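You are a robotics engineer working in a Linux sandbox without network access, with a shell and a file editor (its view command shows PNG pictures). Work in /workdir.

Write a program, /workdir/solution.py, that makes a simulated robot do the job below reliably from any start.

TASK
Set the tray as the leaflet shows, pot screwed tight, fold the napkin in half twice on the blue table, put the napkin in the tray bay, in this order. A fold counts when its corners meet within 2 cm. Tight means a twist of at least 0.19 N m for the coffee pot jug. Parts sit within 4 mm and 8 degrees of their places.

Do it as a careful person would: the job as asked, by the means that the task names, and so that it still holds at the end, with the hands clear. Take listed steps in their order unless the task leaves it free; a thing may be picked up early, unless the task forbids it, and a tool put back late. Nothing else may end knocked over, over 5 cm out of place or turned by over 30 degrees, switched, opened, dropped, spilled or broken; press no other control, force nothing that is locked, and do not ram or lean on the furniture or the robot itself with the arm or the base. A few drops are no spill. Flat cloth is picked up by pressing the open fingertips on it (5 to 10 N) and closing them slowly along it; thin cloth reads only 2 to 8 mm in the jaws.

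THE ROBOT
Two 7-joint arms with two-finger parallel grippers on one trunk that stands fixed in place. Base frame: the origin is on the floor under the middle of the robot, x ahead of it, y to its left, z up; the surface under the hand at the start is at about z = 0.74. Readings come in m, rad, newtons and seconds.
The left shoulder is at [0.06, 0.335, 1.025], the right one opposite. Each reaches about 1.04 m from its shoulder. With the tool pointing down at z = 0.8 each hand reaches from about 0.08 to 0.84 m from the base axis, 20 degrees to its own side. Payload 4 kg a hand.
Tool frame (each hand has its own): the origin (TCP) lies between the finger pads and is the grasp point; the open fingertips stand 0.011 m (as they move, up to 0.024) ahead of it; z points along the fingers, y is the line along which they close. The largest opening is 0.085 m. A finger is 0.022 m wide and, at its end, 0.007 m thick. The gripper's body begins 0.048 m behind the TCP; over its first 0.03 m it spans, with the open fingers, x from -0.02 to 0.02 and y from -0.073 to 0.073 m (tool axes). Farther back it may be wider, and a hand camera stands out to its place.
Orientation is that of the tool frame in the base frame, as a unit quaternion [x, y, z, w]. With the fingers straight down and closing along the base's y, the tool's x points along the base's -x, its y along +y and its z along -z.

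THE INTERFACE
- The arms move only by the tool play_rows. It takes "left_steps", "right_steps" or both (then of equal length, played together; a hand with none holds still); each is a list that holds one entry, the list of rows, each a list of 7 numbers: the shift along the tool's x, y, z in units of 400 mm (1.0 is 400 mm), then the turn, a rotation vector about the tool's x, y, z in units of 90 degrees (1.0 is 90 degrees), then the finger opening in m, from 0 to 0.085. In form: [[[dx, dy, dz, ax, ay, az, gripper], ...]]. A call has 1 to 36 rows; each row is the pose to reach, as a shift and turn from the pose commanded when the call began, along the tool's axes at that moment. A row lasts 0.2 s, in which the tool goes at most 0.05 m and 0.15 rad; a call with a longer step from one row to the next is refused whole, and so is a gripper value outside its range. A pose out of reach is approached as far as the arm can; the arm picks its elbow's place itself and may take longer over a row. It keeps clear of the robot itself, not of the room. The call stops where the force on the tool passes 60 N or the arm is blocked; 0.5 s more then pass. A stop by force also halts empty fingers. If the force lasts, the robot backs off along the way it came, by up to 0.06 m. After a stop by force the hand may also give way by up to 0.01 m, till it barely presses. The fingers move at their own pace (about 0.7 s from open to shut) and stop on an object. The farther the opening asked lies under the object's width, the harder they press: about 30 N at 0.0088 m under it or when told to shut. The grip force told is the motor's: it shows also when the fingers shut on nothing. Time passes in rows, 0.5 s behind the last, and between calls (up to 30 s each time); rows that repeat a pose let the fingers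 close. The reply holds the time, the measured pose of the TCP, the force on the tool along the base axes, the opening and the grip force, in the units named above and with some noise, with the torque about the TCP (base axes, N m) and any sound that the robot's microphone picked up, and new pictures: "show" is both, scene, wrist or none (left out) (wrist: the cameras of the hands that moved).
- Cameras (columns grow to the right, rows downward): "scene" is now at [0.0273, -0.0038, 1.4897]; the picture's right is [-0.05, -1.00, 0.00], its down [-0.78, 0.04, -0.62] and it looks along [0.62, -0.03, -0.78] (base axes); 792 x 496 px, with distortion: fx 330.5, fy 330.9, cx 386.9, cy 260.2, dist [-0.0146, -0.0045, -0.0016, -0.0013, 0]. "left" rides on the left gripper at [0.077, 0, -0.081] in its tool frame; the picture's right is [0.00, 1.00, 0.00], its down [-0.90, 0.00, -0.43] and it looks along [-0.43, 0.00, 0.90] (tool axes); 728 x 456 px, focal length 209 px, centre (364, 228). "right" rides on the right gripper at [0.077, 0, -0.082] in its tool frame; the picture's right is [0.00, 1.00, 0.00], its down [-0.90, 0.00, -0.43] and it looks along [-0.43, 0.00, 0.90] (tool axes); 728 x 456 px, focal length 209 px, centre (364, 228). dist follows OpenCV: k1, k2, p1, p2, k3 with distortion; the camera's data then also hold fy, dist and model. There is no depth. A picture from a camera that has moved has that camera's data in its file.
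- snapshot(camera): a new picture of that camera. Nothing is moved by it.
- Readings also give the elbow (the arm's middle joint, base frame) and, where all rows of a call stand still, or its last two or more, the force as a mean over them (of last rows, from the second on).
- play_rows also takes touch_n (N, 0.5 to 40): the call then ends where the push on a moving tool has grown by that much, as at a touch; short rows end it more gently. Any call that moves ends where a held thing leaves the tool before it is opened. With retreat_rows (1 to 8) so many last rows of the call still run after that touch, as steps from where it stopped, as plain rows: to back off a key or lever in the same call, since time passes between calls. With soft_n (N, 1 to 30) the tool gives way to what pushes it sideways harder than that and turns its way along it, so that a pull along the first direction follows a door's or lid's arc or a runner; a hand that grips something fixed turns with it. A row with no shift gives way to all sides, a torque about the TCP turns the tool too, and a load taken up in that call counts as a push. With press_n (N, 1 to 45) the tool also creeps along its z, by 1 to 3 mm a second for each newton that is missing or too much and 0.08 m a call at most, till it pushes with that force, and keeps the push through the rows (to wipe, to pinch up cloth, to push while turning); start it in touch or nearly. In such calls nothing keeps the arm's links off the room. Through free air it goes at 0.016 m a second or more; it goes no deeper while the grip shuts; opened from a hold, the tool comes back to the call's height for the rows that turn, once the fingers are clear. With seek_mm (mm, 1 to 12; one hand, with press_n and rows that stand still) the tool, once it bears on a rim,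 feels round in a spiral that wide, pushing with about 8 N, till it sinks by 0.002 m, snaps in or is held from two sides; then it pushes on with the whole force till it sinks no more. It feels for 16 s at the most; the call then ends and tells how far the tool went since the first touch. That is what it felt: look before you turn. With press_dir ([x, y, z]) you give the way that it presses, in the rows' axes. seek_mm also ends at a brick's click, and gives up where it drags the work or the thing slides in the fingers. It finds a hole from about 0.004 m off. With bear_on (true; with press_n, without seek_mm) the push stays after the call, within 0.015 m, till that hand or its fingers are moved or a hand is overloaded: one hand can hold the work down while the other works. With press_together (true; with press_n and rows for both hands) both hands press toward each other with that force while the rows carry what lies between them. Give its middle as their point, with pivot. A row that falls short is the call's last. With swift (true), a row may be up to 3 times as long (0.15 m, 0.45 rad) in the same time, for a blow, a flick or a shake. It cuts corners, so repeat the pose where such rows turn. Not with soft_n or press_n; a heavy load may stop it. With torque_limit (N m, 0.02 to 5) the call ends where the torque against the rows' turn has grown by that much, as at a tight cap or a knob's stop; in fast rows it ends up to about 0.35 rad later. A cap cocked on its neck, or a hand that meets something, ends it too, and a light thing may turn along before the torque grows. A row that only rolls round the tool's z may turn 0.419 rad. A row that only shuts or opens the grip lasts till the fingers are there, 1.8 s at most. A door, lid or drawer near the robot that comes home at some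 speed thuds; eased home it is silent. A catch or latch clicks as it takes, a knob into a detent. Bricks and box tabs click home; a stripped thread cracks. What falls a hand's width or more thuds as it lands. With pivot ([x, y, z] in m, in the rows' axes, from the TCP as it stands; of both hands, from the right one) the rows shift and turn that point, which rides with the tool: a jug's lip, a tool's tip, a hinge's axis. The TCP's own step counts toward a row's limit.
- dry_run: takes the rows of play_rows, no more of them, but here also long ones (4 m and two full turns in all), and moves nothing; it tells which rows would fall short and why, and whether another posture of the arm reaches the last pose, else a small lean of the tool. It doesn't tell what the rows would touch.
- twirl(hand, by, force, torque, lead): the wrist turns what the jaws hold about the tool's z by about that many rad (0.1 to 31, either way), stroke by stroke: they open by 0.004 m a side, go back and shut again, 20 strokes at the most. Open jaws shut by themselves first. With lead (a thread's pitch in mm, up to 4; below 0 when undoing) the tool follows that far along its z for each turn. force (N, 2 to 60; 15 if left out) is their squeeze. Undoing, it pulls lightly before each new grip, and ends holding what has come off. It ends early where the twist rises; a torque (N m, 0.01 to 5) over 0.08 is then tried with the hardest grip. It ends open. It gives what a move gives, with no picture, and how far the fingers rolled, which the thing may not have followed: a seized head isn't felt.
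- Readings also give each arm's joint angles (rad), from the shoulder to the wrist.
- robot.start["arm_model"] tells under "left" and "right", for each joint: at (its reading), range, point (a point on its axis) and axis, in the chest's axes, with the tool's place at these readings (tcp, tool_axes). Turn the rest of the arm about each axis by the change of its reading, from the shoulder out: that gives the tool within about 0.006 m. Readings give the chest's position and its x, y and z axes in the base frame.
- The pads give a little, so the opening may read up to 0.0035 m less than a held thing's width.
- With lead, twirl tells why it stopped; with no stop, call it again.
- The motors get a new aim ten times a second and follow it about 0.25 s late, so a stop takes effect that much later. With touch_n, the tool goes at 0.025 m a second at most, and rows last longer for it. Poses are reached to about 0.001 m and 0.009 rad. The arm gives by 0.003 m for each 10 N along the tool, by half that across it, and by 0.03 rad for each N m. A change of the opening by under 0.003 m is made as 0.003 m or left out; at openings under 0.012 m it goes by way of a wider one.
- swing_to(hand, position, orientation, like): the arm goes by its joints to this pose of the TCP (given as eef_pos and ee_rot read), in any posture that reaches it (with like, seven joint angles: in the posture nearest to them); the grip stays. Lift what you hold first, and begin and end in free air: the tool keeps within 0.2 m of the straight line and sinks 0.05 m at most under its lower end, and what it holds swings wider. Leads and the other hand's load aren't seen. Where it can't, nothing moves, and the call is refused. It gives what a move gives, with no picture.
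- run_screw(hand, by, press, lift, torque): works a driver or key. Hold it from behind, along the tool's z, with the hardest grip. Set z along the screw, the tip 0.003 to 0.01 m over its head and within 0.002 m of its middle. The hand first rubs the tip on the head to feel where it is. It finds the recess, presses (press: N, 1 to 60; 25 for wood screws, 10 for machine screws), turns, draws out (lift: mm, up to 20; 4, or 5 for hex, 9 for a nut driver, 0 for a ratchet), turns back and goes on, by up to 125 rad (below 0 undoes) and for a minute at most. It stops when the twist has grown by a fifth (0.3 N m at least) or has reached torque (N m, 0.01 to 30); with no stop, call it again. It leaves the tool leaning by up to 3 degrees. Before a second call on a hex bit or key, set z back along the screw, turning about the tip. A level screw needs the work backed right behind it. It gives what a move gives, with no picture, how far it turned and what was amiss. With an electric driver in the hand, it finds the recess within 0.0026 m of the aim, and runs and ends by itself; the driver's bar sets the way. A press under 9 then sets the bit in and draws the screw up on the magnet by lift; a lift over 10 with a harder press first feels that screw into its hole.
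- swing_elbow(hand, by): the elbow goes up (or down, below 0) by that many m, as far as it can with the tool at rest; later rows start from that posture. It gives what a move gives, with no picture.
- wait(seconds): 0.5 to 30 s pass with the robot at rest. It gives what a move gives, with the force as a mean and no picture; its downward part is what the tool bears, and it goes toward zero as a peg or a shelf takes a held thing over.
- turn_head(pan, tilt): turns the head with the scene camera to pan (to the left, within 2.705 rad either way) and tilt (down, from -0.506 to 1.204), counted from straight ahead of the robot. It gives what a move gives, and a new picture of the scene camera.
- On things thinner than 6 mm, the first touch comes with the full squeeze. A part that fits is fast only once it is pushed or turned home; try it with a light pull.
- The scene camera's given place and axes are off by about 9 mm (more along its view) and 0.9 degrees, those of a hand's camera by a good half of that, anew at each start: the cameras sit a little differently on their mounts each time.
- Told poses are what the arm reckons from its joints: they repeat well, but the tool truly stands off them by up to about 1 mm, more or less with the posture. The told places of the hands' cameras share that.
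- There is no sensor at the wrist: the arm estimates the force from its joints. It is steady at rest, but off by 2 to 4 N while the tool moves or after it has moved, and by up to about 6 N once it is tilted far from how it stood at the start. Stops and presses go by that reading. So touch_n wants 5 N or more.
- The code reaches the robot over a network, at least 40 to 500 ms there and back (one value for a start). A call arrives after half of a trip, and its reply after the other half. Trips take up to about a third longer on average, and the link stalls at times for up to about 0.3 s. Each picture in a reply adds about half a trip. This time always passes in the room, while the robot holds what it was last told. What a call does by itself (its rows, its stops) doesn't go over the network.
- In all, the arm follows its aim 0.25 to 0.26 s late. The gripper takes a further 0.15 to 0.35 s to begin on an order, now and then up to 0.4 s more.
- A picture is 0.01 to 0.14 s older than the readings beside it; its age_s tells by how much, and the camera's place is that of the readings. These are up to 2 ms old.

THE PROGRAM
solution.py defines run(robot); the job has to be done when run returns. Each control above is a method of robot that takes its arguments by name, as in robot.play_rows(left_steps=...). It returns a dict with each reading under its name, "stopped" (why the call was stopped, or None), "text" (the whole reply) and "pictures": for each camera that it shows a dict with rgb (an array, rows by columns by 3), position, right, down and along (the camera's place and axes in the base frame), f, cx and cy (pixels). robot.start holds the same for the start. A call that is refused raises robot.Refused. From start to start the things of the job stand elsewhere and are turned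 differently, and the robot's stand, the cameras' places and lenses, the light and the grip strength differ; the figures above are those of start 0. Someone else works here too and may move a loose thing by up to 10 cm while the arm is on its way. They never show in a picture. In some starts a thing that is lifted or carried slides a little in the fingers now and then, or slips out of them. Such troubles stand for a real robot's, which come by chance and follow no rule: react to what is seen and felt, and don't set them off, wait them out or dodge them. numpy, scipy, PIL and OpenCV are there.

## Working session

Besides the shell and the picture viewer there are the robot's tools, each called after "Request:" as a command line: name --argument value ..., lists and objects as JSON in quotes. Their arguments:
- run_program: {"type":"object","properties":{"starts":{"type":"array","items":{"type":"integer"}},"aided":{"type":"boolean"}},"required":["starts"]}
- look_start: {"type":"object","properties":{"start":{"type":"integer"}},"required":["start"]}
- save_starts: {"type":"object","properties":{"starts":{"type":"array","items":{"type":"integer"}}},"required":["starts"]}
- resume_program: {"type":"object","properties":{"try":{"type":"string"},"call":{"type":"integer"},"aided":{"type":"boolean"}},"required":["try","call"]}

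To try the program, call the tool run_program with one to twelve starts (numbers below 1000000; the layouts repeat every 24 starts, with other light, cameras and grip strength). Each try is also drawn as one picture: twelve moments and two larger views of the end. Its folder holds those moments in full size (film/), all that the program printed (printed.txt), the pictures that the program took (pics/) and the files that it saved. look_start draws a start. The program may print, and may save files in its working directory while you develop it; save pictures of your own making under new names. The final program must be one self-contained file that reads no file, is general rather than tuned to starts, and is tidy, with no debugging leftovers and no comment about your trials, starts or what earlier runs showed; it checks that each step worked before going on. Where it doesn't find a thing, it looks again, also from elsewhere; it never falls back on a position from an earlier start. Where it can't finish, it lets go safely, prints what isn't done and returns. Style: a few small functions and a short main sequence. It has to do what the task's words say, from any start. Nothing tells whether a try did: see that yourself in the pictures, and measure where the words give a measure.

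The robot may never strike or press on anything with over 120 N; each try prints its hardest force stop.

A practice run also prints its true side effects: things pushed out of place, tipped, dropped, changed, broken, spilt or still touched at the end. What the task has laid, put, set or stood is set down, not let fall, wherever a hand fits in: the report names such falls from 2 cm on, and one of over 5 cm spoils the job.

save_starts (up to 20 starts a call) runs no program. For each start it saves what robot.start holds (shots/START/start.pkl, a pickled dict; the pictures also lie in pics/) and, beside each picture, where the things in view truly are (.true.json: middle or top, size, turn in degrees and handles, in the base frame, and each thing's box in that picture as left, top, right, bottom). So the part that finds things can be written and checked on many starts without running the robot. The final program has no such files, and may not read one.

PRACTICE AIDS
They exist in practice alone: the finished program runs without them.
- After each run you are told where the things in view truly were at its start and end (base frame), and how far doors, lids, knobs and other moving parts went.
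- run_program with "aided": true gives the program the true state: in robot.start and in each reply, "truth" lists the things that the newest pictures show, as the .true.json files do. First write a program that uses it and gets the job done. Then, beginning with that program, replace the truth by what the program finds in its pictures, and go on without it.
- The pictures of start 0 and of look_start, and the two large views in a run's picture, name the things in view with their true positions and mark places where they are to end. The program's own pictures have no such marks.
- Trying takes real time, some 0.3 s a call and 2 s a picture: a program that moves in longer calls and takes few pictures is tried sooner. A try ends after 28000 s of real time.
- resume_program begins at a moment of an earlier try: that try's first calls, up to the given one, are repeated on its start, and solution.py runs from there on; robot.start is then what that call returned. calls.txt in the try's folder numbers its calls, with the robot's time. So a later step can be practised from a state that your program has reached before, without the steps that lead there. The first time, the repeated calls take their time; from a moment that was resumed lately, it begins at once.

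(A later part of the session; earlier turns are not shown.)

Request:
run_program --starts '[48,49,50,52,54,55,56,57]' --aided true

```text
start 48: the program ran to its end; ended at 604 s after 251 calls; force stops 0; side effects: none; picture: runs/046_start48/film.png
truly, at the start (base frame, m): coffee pot boiler middle [0.812, 0.027, 0.772], turned -70.0 degrees; coffee funnel middle [0.53, -0.155, 0.779], turned -90.0 degrees; filter gasket middle [0.53, -0.225, 0.762], turned -90.0 degrees; coffee pot lid middle [0.706, 0.012, 0.757], turned -91.0 degrees; demitasse middle [0.522, -0.329, 0.762], turned 122.0 degrees; demitasse middle [0.596, -0.518, 0.762], turned -87.0 degrees; blue sugar bowl middle [0.537, 0.089, 0.758], turned -120.0 degrees; sugar bowl lid middle [0.626, 0.066, 0.755], turned -86.0 degrees; coffee pot jug middle [0.532, -0.05, 0.775], turned 90.0 degrees; napkin middle [0.713, 0.273, 0.74], its own corners [[0.57, 0.443, 0.741], [0.545, 0.142, 0.741], [0.847, 0.11, 0.741], [0.872, 0.411, 0.742]], 100% lying open; blue table top [0.815, 0.0, 0.74], turned -90.0 degrees; tray bay top [0.72, -0.332, 0.745], turned -90.0 degrees; funnel rest middle [0.53, -0.19, 0.759], turned -90.0 degrees; coffee tray middle [0.72, -0.25, 0.75], turned -90.0 degrees
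truly, at the end (base frame, m): coffee pot boiler middle [0.773, -0.112, 0.778], turned 118.0 degrees; coffee pot lid middle [0.773, -0.112, 0.884], turned 154.0 degrees; demitasse middle [0.659, -0.1, 0.768], turned 152.0 degrees; demitasse middle [0.659, -0.182, 0.768], turned -37.0 degrees; blue sugar bowl middle [0.787, -0.187, 0.764], turned -91.0 degrees; sugar bowl lid middle [0.788, -0.186, 0.79], turned -66.0 degrees; coffee pot jug middle [0.773, -0.123, 0.838], turned -90.0 degrees; napkin middle [0.719, -0.342, 0.75], its own corners [[0.646, -0.42, 0.747], [0.64, -0.407, 0.748], [0.646, -0.405, 0.747], [0.653, -0.407, 0.751]], 27% lying open; blue table top [0.815, 0.0, 0.74], turned -90.0 degrees; tray bay top [0.72, -0.332, 0.745], turned -90.0 degrees; coffee tray middle [0.721, -0.25, 0.75], turned -90.0 degrees; funnel rest middle [0.53, -0.19, 0.759], turned -90.0 degrees; coffee tray leaflet middle [1.025, -0.111, 0.873], turned -98.0 degrees
square 21 g[-3 5 4][-7 6 1] | bay 15  |

start 49: the program ran to its end; ended at 537 s after 250 calls; force stops 0; side effects: none; picture: runs/046_start49/film.png
truly, at the start (base frame, m): coffee pot boiler middle [0.785, 0.073, 0.772], turned -69.0 degrees; coffee funnel middle [0.477, -0.16, 0.779], turned -94.0 degrees; filter gasket middle [0.472, -0.23, 0.762], turned -94.0 degrees; coffee pot lid middle [0.684, 0.039, 0.757], turned -86.0 degrees; demitasse middle [0.499, -0.344, 0.762], turned -148.0 degrees; demitasse middle [0.492, -0.431, 0.762], turned 122.0 degrees; blue sugar bowl middle [0.485, 0.039, 0.758], turned -88.0 degrees; sugar bowl lid middle [0.588, 0.067, 0.755], turned 145.0 degrees; coffee pot jug middle [0.481, -0.056, 0.775], turned 4.0 degrees; napkin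 middle [0.599, 0.327, 0.74], its own corners [[0.412, 0.447, 0.741], [0.477, 0.152, 0.741], [0.775, 0.211, 0.741], [0.71, 0.506, 0.742]], 100% lying open; blue table top [0.765, 0.0, 0.74], turned -90.0 degrees; tray bay top [0.67, -0.332, 0.745], turned -90.0 degrees; funnel rest middle [0.474, -0.195, 0.759], turned -94.0 degrees; coffee tray middle [0.67, -0.25, 0.75], turned -90.0 degrees; coffee tray leaflet middle [0.908, -0.218, 0.873], turned -91.0 degrees
truly, at the end (base frame, m): coffee pot boiler middle [0.723, -0.112, 0.778], turned -161.0 degrees; coffee pot lid middle [0.723, -0.111, 0.884], turned 171.0 degrees; demitasse middle [0.608, -0.101, 0.768], turned -127.0 degrees; demitasse middle [0.608, -0.181, 0.768], turned 162.0 degrees; blue sugar bowl middle [0.736, -0.187, 0.764], turned -58.0 degrees; sugar bowl lid middle [0.737, -0.186, 0.79], turned 165.0 degrees; coffee pot jug middle [0.723, -0.122, 0.838], turned -92.0 degrees; napkin middle [0.665, -0.346, 0.753], its own corners [[0.598, -0.415, 0.749], [0.596, -0.413, 0.747], [0.605, -0.414, 0.747], [0.607, -0.417, 0.751]], 24% lying open; blue table top [0.765, 0.0, 0.74], turned -90.0 degrees; tray bay top [0.67, -0.332, 0.745], turned -90.0 degrees; coffee tray middle [0.67, -0.25, 0.75], turned -90.0 degrees; funnel rest middle [0.474, -0.195, 0.759], turned -94.0 degrees; coffee tray leaflet middle [0.909, -0.227, 0.873], turned -90.0 degrees
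square 14 g[-3 4 5][-5 5 2] | bay 12  |

start 50: the program ran to its end; ended at 534 s after 233 calls; force stops 0; side effects: none; picture: runs/046_start50/film.png
truly, at the start (base frame, m): coffee pot boiler middle [0.703, 0.123, 0.772], turned -106.0 degrees; coffee funnel middle [0.445, -0.117, 0.765], turned -4.0 degrees; filter gasket middle [0.41, -0.194, 0.762], turned -89.0 degrees; coffee pot lid middle [0.6, 0.07, 0.757], turned -90.0 degrees; demitasse middle [0.424, -0.275, 0.762], turned -94.0 degrees; demitasse middle [0.419, -0.346, 0.762], turned -2.0 degrees; blue sugar bowl middle [0.447, 0.119, 0.758], turned -54.0 degrees; sugar bowl lid middle [0.522, 0.14, 0.755], turned -95.0 degrees; coffee pot jug middle [0.422, 0.011, 0.775], turned -155.0 degrees; napkin middle [0.539, 0.376, 0.74], its own corners [[0.402, 0.551, 0.741], [0.366, 0.251, 0.741], [0.667, 0.208, 0.741], [0.703, 0.508, 0.742]], 100% lying open; blue table top [0.715, 0.05, 0.74], turned -90.0 degrees; tray bay top [0.62, -0.282, 0.745], turned -90.0 degrees; funnel rest middle [0.41, -0.159, 0.759], turned -89.0 degrees; coffee tray middle [0.62, -0.2, 0.75], turned -90.0 degrees
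truly, at the end (base frame, m): coffee pot boiler middle [0.673, -0.062, 0.778], turned -36.0 degrees; coffee pot lid middle [0.673, -0.062, 0.884], turned 154.0 degrees; demitasse middle [0.559, -0.052, 0.768], turned -114.0 degrees; demitasse middle [0.559, -0.132, 0.768], turned -3.0 degrees; blue sugar bowl middle [0.687, -0.136, 0.764], turned -31.0 degrees; sugar bowl lid middle [0.687, -0.136, 0.79], turned -86.0 degrees; coffee pot jug middle [0.673, -0.072, 0.838], turned -89.0 degrees; napkin middle [0.615, -0.292, 0.752], its own corners [[0.548, -0.372, 0.749], [0.546, -0.366, 0.747], [0.554, -0.365, 0.747], [0.554, -0.363, 0.754]], 25% lying open; blue table top [0.715, 0.05, 0.74], turned -90.0 degrees; tray bay top [0.62, -0.282, 0.745], turned -90.0 degrees; coffee tray middle [0.621, -0.2, 0.75], turned -90.0 degrees; funnel rest middle [0.41, -0.159, 0.759], turned -89.0 degrees; coffee tray leaflet middle [0.889, -0.183, 0.873], turned -89.0 degrees
square 13 g[-4 6 4][-7 5 3] | bay 11  |

start 52: the program ran to its end; ended at 601 s after 235 calls; force stops 0; side effects: none; picture: runs/046_start52/film.png
truly, at the start (base frame, m): coffee pot boiler middle [0.702, -0.025, 0.772], turned -80.0 degrees; coffee funnel middle [0.523, -0.033, 0.765], turned 0.0 degrees; filter gasket middle [0.457, -0.351, 0.762], turned -83.0 degrees; coffee pot lid middle [0.605, -0.032, 0.757], turned -92.0 degrees; demitasse middle [0.429, -0.601, 0.762], turned 44.0 degrees; demitasse middle [0.408, -0.434, 0.762], turned -42.0 degrees; blue sugar bowl middle [0.402, 0.029, 0.758], turned -92.0 degrees; sugar bowl lid middle [0.604, 0.044, 0.755], turned 86.0 degrees; coffee pot jug middle [0.413, -0.094, 0.775], turned -115.0 degrees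; napkin middle [0.547, 0.244, 0.74], its own corners [[0.394, 0.404, 0.741], [0.387, 0.102, 0.741], [0.691, 0.09, 0.741], [0.697, 0.392, 0.742]], 100% lying open; blue table top [0.715, -0.05, 0.74], turned -90.0 degrees; tray bay top [0.62, -0.382, 0.745], turned -90.0 degrees; funnel rest middle [0.452, -0.316, 0.759], turned -83.0 degrees; coffee tray middle [0.62, -0.3, 0.75], turned -90.0 degrees
truly, at the end (base frame, m): coffee pot boiler middle [0.673, -0.162, 0.778], turned -51.0 degrees; coffee pot lid middle [0.673, -0.161, 0.884], turned 164.0 degrees; demitasse middle [0.559, -0.231, 0.768], turned 114.0 degrees; demitasse middle [0.559, -0.152, 0.768], turned 28.0 degrees; blue sugar bowl middle [0.687, -0.237, 0.764], turned -73.0 degrees; sugar bowl lid middle [0.687, -0.236, 0.79], turned 116.0 degrees; coffee pot jug middle [0.674, -0.172, 0.838], turned -86.0 degrees; napkin middle [0.61, -0.393, 0.75], its own corners [[0.544, -0.475, 0.747], [0.545, -0.471, 0.747], [0.554, -0.469, 0.747], [0.555, -0.465, 0.75]], 25% lying open; blue table top [0.715, -0.05, 0.74], turned -90.0 degrees; tray bay top [0.62, -0.382, 0.745], turned -90.0 degrees; coffee tray middle [0.62, -0.3, 0.75], turned -90.0 degrees; funnel rest middle [0.452, -0.316, 0.759], turned -83.0 degrees; coffee tray leaflet middle [0.91, -0.174, 0.873], turned -85.0 degrees
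square 17 g[-5 4 2][-12 5 1] | bay 15  |

start 54: the program ran to its end; ended at 367 s after 189 calls; force stops 0; side effects: none; picture: runs/046_start54/film.png
truly, at the start (base frame, m): coffee pot boiler middle [0.769, -0.034, 0.772], turned 70.0 degrees; coffee funnel middle [0.68, 0.073, 0.765], turned -24.0 degrees; filter gasket middle [0.47, -0.267, 0.762], turned -86.0 degrees; coffee pot lid middle [0.658, -0.022, 0.757], turned -96.0 degrees; demitasse middle [0.497, -0.378, 0.762], turned 135.0 degrees; demitasse middle [0.53, -0.546, 0.762], turned 37.0 degrees; blue sugar bowl middle [0.449, 0.052, 0.758], turned -5.0 degrees; sugar bowl lid middle [0.572, 0.013, 0.755], turned 155.0 degrees; coffee pot jug middle [0.463, -0.073, 0.775], turned 90.0 degrees; napkin middle [0.624, 0.297, 0.74], its own corners [[0.495, 0.477, 0.741], [0.446, 0.179, 0.741], [0.745, 0.124, 0.741], [0.793, 0.422, 0.742]], 100% lying open; blue table top [0.765, -0.05, 0.74], turned -90.0 degrees; tray bay top [0.67, -0.382, 0.745], turned -90.0 degrees; funnel rest middle [0.468, -0.232, 0.759], turned -86.0 degrees; coffee tray middle [0.67, -0.3, 0.75], turned -90.0 degrees
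truly, at the end (base frame, m): coffee pot boiler middle [0.722, -0.161, 0.778], turned -8.0 degrees; coffee funnel middle [0.722, -0.162, 0.787], turned -107.0 degrees; coffee pot lid middle [0.723, -0.162, 0.884], turned -116.0 degrees; demitasse middle [0.527, -0.301, 0.762], turned 148.0 degrees; demitasse middle [0.609, -0.151, 0.768], turned 77.0 degrees; blue sugar bowl middle [0.736, -0.237, 0.764], turned 24.0 degrees; sugar bowl lid middle [0.736, -0.237, 0.79], turned -175.0 degrees; coffee pot jug middle [0.732, -0.163, 0.838], turned -7.0 degrees; napkin middle [0.624, 0.297, 0.74], its own corners [[0.495, 0.477, 0.741], [0.446, 0.179, 0.741], [0.745, 0.124, 0.741], [0.793, 0.422, 0.742]], 100% lying open; blue table top [0.765, -0.05, 0.74], turned -90.0 degrees; tray bay top [0.67, -0.382, 0.745], turned -90.0 degrees
Stopped: the cup is not to be seen. Not done: set the tray, fold the napkin twice, put the napkin in the bay.

start 55: the program ran to its end; ended at 522 s after 248 calls; force stops 0; side effects: none; picture: runs/046_start55/film.png
truly, at the start (base frame, m): coffee pot boiler middle [0.771, 0.101, 0.772], turned 6.0 degrees; coffee funnel middle [0.436, -0.121, 0.765], turned -21.0 degrees; filter gasket middle [0.486, -0.186, 0.762], turned -90.0 degrees; coffee pot lid middle [0.616, 0.077, 0.757], turned -95.0 degrees; demitasse middle [0.485, -0.318, 0.762], turned -1.0 degrees; demitasse middle [0.556, -0.485, 0.762], turned -76.0 degrees; blue sugar bowl middle [0.444, 0.143, 0.758], turned 109.0 degrees; sugar bowl lid middle [0.538, 0.146, 0.755], turned -93.0 degrees; coffee pot jug middle [0.495, 0.015, 0.775], turned 93.0 degrees; napkin middle [0.647, 0.371, 0.74], its own corners [[0.46, 0.49, 0.741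], [0.526, 0.195, 0.741], [0.824, 0.256, 0.741], [0.758, 0.551, 0.742]], 100% lying open; blue table top [0.765, 0.05, 0.74], turned -90.0 degrees; tray bay top [0.67, -0.282, 0.745], turned -90.0 degrees; funnel rest middle [0.486, -0.151, 0.759], turned -90.0 degrees; coffee tray middle [0.67, -0.2, 0.75], turned -90.0 degrees
truly, at the end (base frame, m): coffee pot boiler middle [0.723, -0.062, 0.778], turned -156.0 degrees; coffee pot lid middle [0.723, -0.062, 0.884], turned 146.0 degrees; demitasse middle [0.609, -0.051, 0.768], turned 29.0 degrees; demitasse middle [0.61, -0.132, 0.768], turned -26.0 degrees; blue sugar bowl middle [0.736, -0.137, 0.764], turned 129.0 degrees; sugar bowl lid middle [0.737, -0.137, 0.79], turned -83.0 degrees; coffee pot jug middle [0.723, -0.072, 0.838], turned -88.0 degrees; napkin middle [0.67, -0.296, 0.755], its own corners [[0.598, -0.373, 0.747], [0.591, -0.358, 0.747], [0.597, -0.358, 0.747], [0.605, -0.362, 0.751]], 24% lying open; blue table top [0.765, 0.05, 0.74], turned -90.0 degrees; tray bay top [0.67, -0.282, 0.745], turned -90.0 degrees; coffee tray middle [0.671, -0.2, 0.75], turned -90.0 degrees; funnel rest middle [0.486, -0.151, 0.759], turned -90.0 degrees; coffee tray leaflet middle [0.986, -0.077, 0.873], turned -85.0 degrees
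square 20 g[-6 7 3][-6 7 1] | bay 16  |

start 56: the program ran to its end; ended at 569 s after 271 calls; force stops 0; side effects: none; picture: runs/046_start56/film.png
truly, at the start (base frame, m): coffee pot boiler middle [0.826, 0.125, 0.772], turned 18.0 degrees; coffee funnel middle [0.487, -0.127, 0.779], turned -99.0 degrees; filter gasket middle [0.476, -0.196, 0.762], turned -99.0 degrees; coffee pot lid middle [0.698, 0.064, 0.757], turned -103.0 degrees; demitasse middle [0.464, -0.272, 0.762], turned -2.0 degrees; demitasse middle [0.592, -0.517, 0.762], turned 144.0 degrees; blue sugar bowl middle [0.482, 0.154, 0.758], turned -94.0 degrees; sugar bowl lid middle [0.577, 0.095, 0.755], turned -22.0 degrees; coffee pot jug middle [0.451, 0.01, 0.775], turned -115.0 degrees; napkin middle [0.634, 0.382, 0.74], its own corners [[0.453, 0.509, 0.741], [0.505, 0.212, 0.741], [0.805, 0.259, 0.741], [0.753, 0.557, 0.742]], 100% lying open; blue table top [0.765, 0.05, 0.74], turned -90.0 degrees; tray bay top [0.67, -0.282, 0.745], turned -90.0 degrees; funnel rest middle [0.482, -0.162, 0.759], turned -99.0 degrees; coffee tray middle [0.67, -0.2, 0.75], turned -90.0 degrees
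truly, at the end (base frame, m): coffee pot boiler middle [0.722, -0.063, 0.778], turned 65.0 degrees; coffee pot lid middle [0.722, -0.063, 0.884], turned 148.0 degrees; demitasse middle [0.608, -0.051, 0.768], turned 18.0 degrees; demitasse middle [0.608, -0.133, 0.768], turned -162.0 degrees; blue sugar bowl middle [0.737, -0.137, 0.764], turned -73.0 degrees; sugar bowl lid middle [0.737, -0.136, 0.79], turned -2.0 degrees; coffee pot jug middle [0.721, -0.073, 0.838], turned -92.0 degrees; napkin middle [0.67, -0.297, 0.751], its own corners [[0.597, -0.372, 0.747], [0.588, -0.351, 0.747], [0.596, -0.355, 0.747], [0.604, -0.363, 0.752]], 26% lying open; blue table top [0.765, 0.05, 0.74], turned -90.0 degrees; tray bay top [0.67, -0.282, 0.745], turned -90.0 degrees; coffee tray middle [0.67, -0.2, 0.75], turned -90.0 degrees; funnel rest middle [0.482, -0.162, 0.759], turned -99.0 degrees; coffee tray leaflet middle [0.974, -0.169, 0.873], turned -83.0 degrees
square 20 g[-6 7 0][-5 8 4] | bay 22  |

start 57: the program ran to its end; ended at 596 s after 246 calls; force stops 0; side effects: none; picture: runs/046_start57/film.png
truly, at the start (base frame, m): coffee pot boiler middle [0.831, 0.083, 0.772], turned 160.0 degrees; coffee funnel middle [0.455, -0.442, 0.765], turned -136.0 degrees; filter gasket middle [0.478, -0.179, 0.762], turned -86.0 degrees; coffee pot lid middle [0.708, 0.08, 0.757], turned -99.0 degrees; demitasse middle [0.455, -0.279, 0.762], turned -72.0 degrees; demitasse middle [0.503, -0.361, 0.762], turned -79.0 degrees; blue sugar bowl middle [0.556, 0.132, 0.758], turned -89.0 degrees; sugar bowl lid middle [0.607, 0.037, 0.755], turned 84.0 degrees; coffee pot jug middle [0.479, 0.002, 0.775], turned 90.0 degrees; napkin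 middle [0.669, 0.37, 0.74], its own corners [[0.477, 0.481, 0.741], [0.556, 0.189, 0.741], [0.85, 0.263, 0.741], [0.772, 0.554, 0.742]], 100% lying open; blue table top [0.765, 0.05, 0.74], turned -90.0 degrees; tray bay top [0.67, -0.282, 0.745], turned -90.0 degrees; funnel rest middle [0.476, -0.144, 0.759], turned -86.0 degrees; coffee tray middle [0.67, -0.2, 0.75], turned -90.0 degrees
truly, at the end (base frame, m): coffee pot boiler middle [0.723, -0.061, 0.778], turned -2.0 degrees; coffee pot lid middle [0.723, -0.061, 0.884], turned 151.0 degrees; demitasse middle [0.609, -0.051, 0.768], turned -52.0 degrees; demitasse middle [0.608, -0.131, 0.768], turned -48.0 degrees; blue sugar bowl middle [0.736, -0.136, 0.764], turned -60.0 degrees; sugar bowl lid middle [0.736, -0.136, 0.79], turned 73.0 degrees; coffee pot jug middle [0.723, -0.071, 0.838], turned -87.0 degrees; napkin middle [0.659, -0.287, 0.754], its own corners [[0.593, -0.369, 0.75], [0.591, -0.361, 0.747], [0.6, -0.364, 0.747], [0.596, -0.354, 0.753]], 24% lying open; blue table top [0.765, 0.05, 0.74], turned -90.0 degrees; tray bay top [0.67, -0.282, 0.745], turned -90.0 degrees; coffee tray middle [0.671, -0.2, 0.75], turned -90.0 degrees; funnel rest middle [0.476, -0.144, 0.759], turned -86.0 degrees; coffee tray leaflet middle [0.954, -0.218, 0.873], turned -97.0 degrees
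square 21 g[-3 8 4][-2 9 3] | bay 15  | Stopped: the napkin has come unfolded. Not done: put the napkin in the bay.
```

```bash
cd /workdir && wc -l src/*.py && cat build.sh
```

```text
  159 src/a_base.py
   54 src/b_kinds.py
   91 src/c_plan.py
  225 src/d_view.py
  180 src/e_table.py
  173 src/f_tray.py
  237 src/g_napkin.py
   24 src/h_main.py
   77 src/x_aided.py
   54 src/x_log.py
   10 src/y_cloth.py
    5 src/y_full.py
   26 src/y_quick.py
    5 src/y_tray.py
 1320 total
#!/bin/bash
cd /workdir; cat src/{a_base,b_kinds,c_plan,d_view,e_table,f_tray,g_napkin,h_main,x_log,$1}.py > solution.py; python -c "import solution"
```

```bash
cd /workdir && cat src/a_base.py src/b_kinds.py src/c_plan.py
```

```text
"""Sets the coffee tray, folds the napkin twice and lays it in the tray's bay.

Lengths are in metres and angles in radians, in the robot's base frame.
"""
import copy
import functools
import warnings
from collections import namedtuple

import cv2
import numpy as np
from scipy import ndimage, signal
from scipy.optimize import least_squares
from scipy.spatial import distance
from scipy.spatial.transform import Rotation

warnings.filterwarnings("ignore", "All-NaN")

X, Y, UP = np.eye(3)
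TABLE = 0.74
OPEN = 0.085
POSTURE = [-0.3, 0.8, -1.0, 1.5, 0.8, 1.0, -0.7]


class Failed(Exception):
    """A step could not be done."""


# ---------------------------------------------------------------- geometry

def norm(v):
    return np.linalg.norm(v, axis=-1)


def unit(v):
    return v / norm(v)[..., None]


def level(p, z=0.0):
    """The point above or below p at the height z."""
    return np.array([p[0], p[1], z])


def toward(angle):
    """The level unit vector (or vectors) with this bearing."""
    return np.stack([np.cos(angle), np.sin(angle), 0.0 * angle], -1)


def bearing(v):
    return np.arctan2(v[1], v[0])


def wrap(angle, period=2 * np.pi):
    return (angle + period / 2) % period - period / 2


def turn(vector):
    return Rotation.from_rotvec(vector).as_matrix()


def turn_between(a, b):
    return Rotation.from_matrix(b @ a.T).as_rotvec()


def tilt_of(axis):
    """The turn vector that takes the vertical to this axis."""
    return np.cross(UP, axis) / np.sinc(np.arccos(min(axis[2], 1)) / np.pi)


def frame(camera, lean):
    """Tool axes: fingers down with the camera toward `camera`, then tipped toward `lean` by its length."""
    x = unit(level(camera))
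    return turn(np.cross(lean, UP)) @ np.column_stack([x, np.cross(x, UP), -UP])


def facing(heading, lean):
    """Tool axes with the camera on top and the fingers tipped toward the heading."""
    return frame(toward(heading), lean * toward(heading))


def tip_reach(opening):
    """How far the fingertips stand ahead of the TCP."""
    return np.sqrt(0.057 ** 2 - max(opening / 2 - 0.0063, 0) ** 2) - 0.033


# ---------------------------------------------------------------- arms

class Arm:
    """One arm with its latest readings: p and R are the tool's place and axes, load is the part in its fingers."""

    def __init__(self, robot, name):
        self.robot, self.name = robot, name
        self.side = 1 if name == "left" else -1
        self.shoulder = np.array([0.06, 0.335 * self.side, 1.025])
        self.shift, self.twist = np.zeros((2, 3))
        self.grip, self.load = OPEN, None
        self.read(robot.start)

    def read(self, reply):
        p, R = np.array(reply[self.name + "_eef_pos"]), Rotation.from_quat(reply[self.name + "_ee_rot"]).as_matrix()
        if self.load:
            self.load.follow(self.p, p, R @ self.R.T)
        self.p, self.R, self.width = p, R, reply[self.name + "_gripper_width"]
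        self.force, self.torque = np.array([reply[self.name + "_wrist_force"], reply[self.name + "_torque"]])
        self.holds, self.joints = reply[self.name + "_grip_force"] > 2, reply[self.name + "_joint angles"]

    @property
    def tip(self):
        return self.p + self.R[:, 2] * tip_reach(self.width)

    def row(self, p, R, grip):
        shift, spin = self.R.T @ (p - self.p), self.R.T @ turn_between(self.R, R)
        return [*(shift / 0.4).tolist(), *(spin / (np.pi / 2)).tolist(), float(grip)]

    def reaches(self, p, R):
        wrist = p - 0.31 * R[:, 2]
        return 0.29 < norm(wrist - self.shoulder) < 0.722 and wrist[0] > 0.27

    def go(self, p=None, R=None, grip=None, **options):
        pose = (self.p if p is None else p, self.R if R is None else R, self.grip if grip is None else grip)
        return move({self: [pose]}, **options)

    def swing(self, p, R, like):
        """Goes by the joints to a pose in free air, in the posture nearest to `like`."""
        for _ in range(4):
            try:
                return self.read(self.robot.swing_to(hand=self.name, position=p.tolist(), like=like,
                                                     orientation=Rotation.from_matrix(R).as_quat().tolist()))
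            except self.robot.Refused:
                self.go(self.p + 0.02 * UP, turn(0.3 * self.side * UP) @ self.R)
        raise Failed(f"the {self.name} arm finds no way to its next pose")

    def unwind(self):
        """Rises and swings back to its usual posture, with the elbow out."""
        self.go(level(self.p, max(self.p[2], 1.0)))
        self.swing(np.array([0.5, 0.3 * self.side, 1.02]), facing(0, 0.2), POSTURE)


def move(paths, step=0.04, swivel=0.13, **options):
    """Plays a list of (place, axes, opening) for each arm, together. True unless it was stopped."""
    arms, poses = list(paths), [[(arm.p, arm.R, arm.grip) for arm in paths]]
    for goals in zip(*paths.values()):
        legs = [(p, q - p, R, turn_between(R, S), grip) for (p, R, _), (q, S, grip) in zip(poses[-1], goals)]
        count = 1 + int(max(max(norm(shift) / step, norm(spin) / swivel) for _, shift, _, spin, _ in legs))
        for share in np.arange(1, count + 1) / count:
            poses.append([(p + shift * share, turn(spin * share) @ R, grip) for p, shift, R, spin, grip in legs])
    for first in range(1, len(poses), 36):
        batch = poses[first:first + 36]
        rows = {arm.name + "_steps": [[arm.row(*pose[i]) for pose in batch]] for i, arm in enumerate(arms)}
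        reply = arms[0].robot.play_rows(**rows, **options)
        for arm, pose in zip(arms, batch[-1]):
            arm.read(reply)
            arm.grip = pose[2]
        short = max(norm(arm.p - pose[0]) for arm, pose in zip(arms, batch[-1])) > 0.008
        if reply["stopped"] or (short and "press_n" not in options):
            return False
    return True


# ---------------------------------------------------------------- the things

# A part's size; the width, the height of the pads' lowest corner, the squeeze and the least lean of its grip;
# the heights it may stand at; its circular edges (radius, height in mm) and how far they show in grey;
# a circle on it and that circle's tint (brightness, redness and blueness, as logs against the table's).
Kind = namedtuple("Kind", "name radius height width low squeeze lean stands circles grey patch tint")
KINDS = [
    Kind("boiler", 0.036, 0.064, 0.054, 0.0435, 0.010, 0.3, [0.74],
         [(20.8, 64), (23.5, 64), (27, 56), (35, 12), (19.8, 4)], 1.0, (8, 64), (-0.7, 0.24, -0.24)),
    Kind("funnel", 0.023, 0.049, 0.046, 0.0435, 0.005, 0.2, [0.7545, 0.74],
         [(16.6, 49), (23, 49)], 1.0, (8, 49), (-0.5, 0.41, -0.26)),
    Kind("gasket", 0.023, 0.006, 0.046, 0.001, 0.005, 0.2, [0.759, 0.74],
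         [(22.8, 6), (22.8, 2), (16.8, 6)], 1.0, (8, 6), (0.41, 0.19, -0.17)),
    Kind("jug", 0.037, 0.070, 0.073, 0.055, 0.010, 0.2, [0.74],
         [(35, 70), (33.6, 70), (36, 70), (27, 21), (4.5, 58)], 0.4, (28, 70), (-1.15, 1.37, -0.31)),
    Kind("pot lid", 0.036, 0.034, 0.016, 0.019, 0.010, 0.2, [0.74],
         [(36, 8), (9, 31.5), (7, 34.5)], 1.0, (28, 10), (-0.03, 0.23, -0.2)),
    Kind("sugar bowl", 0.025, 0.036, 0.050, 0.012, 0.006, 0.3, [0.74],
         [(19.5, 36), (23, 36), (19.5, 27), (24.5, 26)], 0.0, (8, 30), (0.47, 0.2, -0.18)),
    Kind("bowl lid", 0.023, 0.030, 0.016, 0.017, 0.008, 0.3, [0.74],
         [(23, 8.5), (8.5, 27), (5, 30)], 0.4, (19, 10), (-0.14, -0.13, 0.22)),
    Kind("cup", 0.025, 0.044, 0.049, 0.028, 0.006, 0.3, [0.74],
         [(24.8, 44), (21, 44), (13.5, 4)], 1.0, (8, 44), (-0.18, 0.25, -0.24)),
]
STAND = Kind("funnel stand", 0.018, 0.039, 0, 0, 0, 0, [0.74], [(16.1, 39), (10.2, 39)], 1.0, (13, 39), (0.32, 0.23, -0.28))

# The tray's rings (x, y from its middle, inner and outer radius, in mm): the pot's, the bowl's and the cups'.
RINGS = np.array([(52.5, 138, 37, 42), (66, 63, 22.7, 26.4), (-61.5, 148, 19.7, 24), (-61.5, 68, 19.7, 24)])
TRAY_FLOOR, TRAY_TINT = 0.7455, (-0.17, 0.59, -0.47)
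HEADINGS = np.radians(np.arange(-180, 180, 10))
# Where the left and the right hand first look from: place, heading and lean.
SURVEY = np.array([
    [(0.45, 0.45, 1.00, 0.3, 0.25), (0.45, -0.55, 1.00, -0.3, 0.1)],
    [(0.45, 0.35, 1.00, -0.9, 0.1), (0.43, -0.33, 1.00, 0.2, 0.1)],
    [(0.50, 0.45, 0.97, 0.8, 0.2), (0.45, -0.10, 1.00, 0.0, 0.15)],
    [(0.62, 0.42, 0.98, 0.0, 0.5), (0.62, -0.05, 0.98, 0.9, 0.45)],
    [(0.62, 0.25, 0.98, -0.7, 0.45), (0.64, -0.28, 0.95, 0.0, 0.5)],
    [(0.42, 0.55, 1.00, 0.3, 0.1), (0.58, -0.40, 0.97, -0.8, 0.2)],
])


class Part:
    """A part: the middle of its foot, its tilt as a turn vector and, for the jug, the bearing of its handle."""

    def __init__(self, kind, foot):
        self.kind, self.foot, self.tilt, self.handle = kind, foot, np.zeros(3), None

    def follow(self, before, after, spin):
        """Moves along with a hand that has gone from one place to another and turned."""
        self.foot, self.tilt = after + spin @ (self.foot - before), tilt_of(spin @ turn(self.tilt) @ UP)
        if self.handle is not None:
            self.handle = bearing(spin @ toward(self.handle))


# ---------------------------------------------------------------- planning

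def hand_boxes(opening):
    """Boxes (least and most x, y, z in the tool frame) that fill one half of the gripper, its camera and the wrist."""
    pad, tip = opening * 500, tip_reach(opening) * 1000
    return np.array([(-11, 11, pad, pad + 7, tip - 6, tip), (-11, 11, pad, pad + 13, tip - 37, tip - 6),
                     (-17, 17, pad, pad + 32, -48, tip - 37), (-20, 20, 0, pad / 3 + 61, -78, -48),
                     (-55, 92, 0, 25, -110, -78), (-38, 38, 0, 60, -110, -78),
                     (-45, 85, 0, 45, -180, -150)]).reshape(-1, 3, 2) / 1000


@functools.lru_cache
def hand_points(opening):
    """Points that fill the gripper, its camera and the wrist, in the tool frame."""
    grids = [np.meshgrid(*(np.linspace(a, b, 2 + int((b - a) / 0.016)) for a, b in box)) for box in hand_boxes(opening)]
    half = np.concatenate([np.reshape(grid, (3, -1)).T for grid in grids])
    return np.concatenate([half, half * [1, -1, 1]])


def clearance(points, posts):
    """The least gap between points and upright posts (x, y, radius, top), up to 0.012."""
    across = distance.cdist(points[:, :2], posts[:, :2]) - posts[:, 2]
    return np.maximum(across, points[:, None, 2] - posts[:, 3]).min(initial=0.012)


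def grip_pose(kind, foot, heading, lean, tilt=(0, 0, 0)):
    """The tool's pose when it holds a part whose foot is at `foot`; heading and lean count as if that stood upright."""
    R = turn(tilt) @ facing(heading, lean)
    height = kind.low + 0.008 * np.cos(lean) + 0.011 * np.sin(lean)
    return foot + turn(tilt) @ (height * UP) - R[:, 2] * (tip_reach(kind.width) - 0.008), R


def rate_grip(arm, p, R, opening, posts):
    """How good a grip is: in reach also when raised, clear of other things, level and not far from straight ahead."""
    points, aside = p + hand_points(min(OPEN, opening)) @ R.T, abs(wrap(bearing(R[:, 0]) - bearing(p - arm.shoulder)))
    if not (arm.reaches(p, R) and arm.reaches(p + 0.05 * UP, R)) or points[:, 2].min() < TABLE:
        return -1.0
    return clearance(points, posts) - 0.002 * aside - 0.02 * (abs(bearing(R[:, 0])) > 1.93) - 0.1 * abs(R[2, 1])


def clear_of_handle(heading, handle):
    """Whether jaws that close across the heading miss the jug's handle and spout."""
    return handle is None or abs(wrap(handle - heading, np.pi)) < 0.9


def plan_grips(arm, part, goal, posts):
    """The lean, and the headings for picking up and for setting down, that leave the most room."""
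    plans, kind = [], part.kind
    for lean in np.arange(max(kind.lean, norm(part.tilt) - 0.6), 1.35, 0.1):
        pick = max((rate_grip(arm, *grip_pose(kind, part.foot, h, lean, part.tilt), kind.width + 0.02, posts), h)
                   for h in HEADINGS if clear_of_handle(h, part.handle))
        put = max((rate_grip(arm, *grip_pose(kind, goal, h, lean), kind.width + 0.012, posts), h) for h in HEADINGS)
        plans.append((pick[0] + put[0] + min(pick[0], put[0]) - 0.015 * lean, lean, pick[1], put[1]))
    if not plans or max(plans)[0] < -0.5:
        raise Failed(f"the {kind.name} lies so that it cannot be gripped")
    return max(plans)[1:]


def lowest_clear(points, posts, gap):
    """How far points must be raised to pass the table and the posts by `gap`."""
    posts = posts[norm(posts[:, :2] - points[:, :2].mean(0)) < 0.25]
    over = distance.cdist(points[:, :2], posts[:, :2]) < posts[:, 2] + 0.011
    return (np.where(over, posts[:, 3], TABLE).max(1, initial=TABLE) - points[:, 2]).max() + gap


def travel(arm, p, R, grip, posts):
    """Takes the hand to a pose, clear of the posts. A load goes low and slowly, and stays above what is under it."""
    body, gap, step = hand_points(max(arm.width, grip)), 0.035, 0.04
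    if arm.load:
        rim = arm.load.kind.radius * toward(np.arange(12) * np.pi / 6)
        rims = arm.load.foot + np.r_[rim, rim + arm.load.kind.height * UP] @ turn(-arm.load.tilt)
        body, gap, step = np.r_[body, (rims - arm.p) @ arm.R], 0.012, 0.025
    spin, across = turn_between(arm.R, R), toward(bearing(p - arm.p) + np.pi / 2)
    shares = np.linspace(0, 1, 3 + int(max(norm(p - arm.p) / (0.7 * step), norm(spin) / 0.12)))
    axes, ways = [turn(spin * share) @ arm.R for share in shares], []
    for bow in (0, 0.05, -0.05, 0.1, -0.1, 0.16, -0.16):
        for wave in (0, 0.04, -0.04):
            aside = bow * np.sin(np.pi * shares) + wave * np.sin(2 * np.pi * shares)
            track = arm.p + np.outer(shares, p - arm.p) + np.outer(aside, across)
            track[:, 0] = np.maximum(track[:, 0], min(arm.p[0], p[0], 0.55))
            need = np.array([lowest_clear(level(q) + body @ S.T, posts, gap) for q, S in zip(track, axes)])
            keep = [0, -1] if arm.load else slice(None)
            need[keep] = np.maximum(need[keep], track[keep, 2])
            need = ndimage.maximum_filter1d(need, 3)
            track[:, 2] = (need - 1.5 * norm(track[:, None, :2] - track[:, :2])).max(1)
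            cost = track[:, 2].mean() + 0.2 * norm(np.diff(track, axis=0)).sum()
            ways.append((cost + sum(not arm.reaches(q, S) for q, S in zip(track, axes)), track))
    poses = [(q, S, grip) for q, S in zip(min(ways, key=lambda way: way[0])[1], axes)]
    return move({arm: poses if arm.load else poses + [(p, R, grip)]}, step=step)
```

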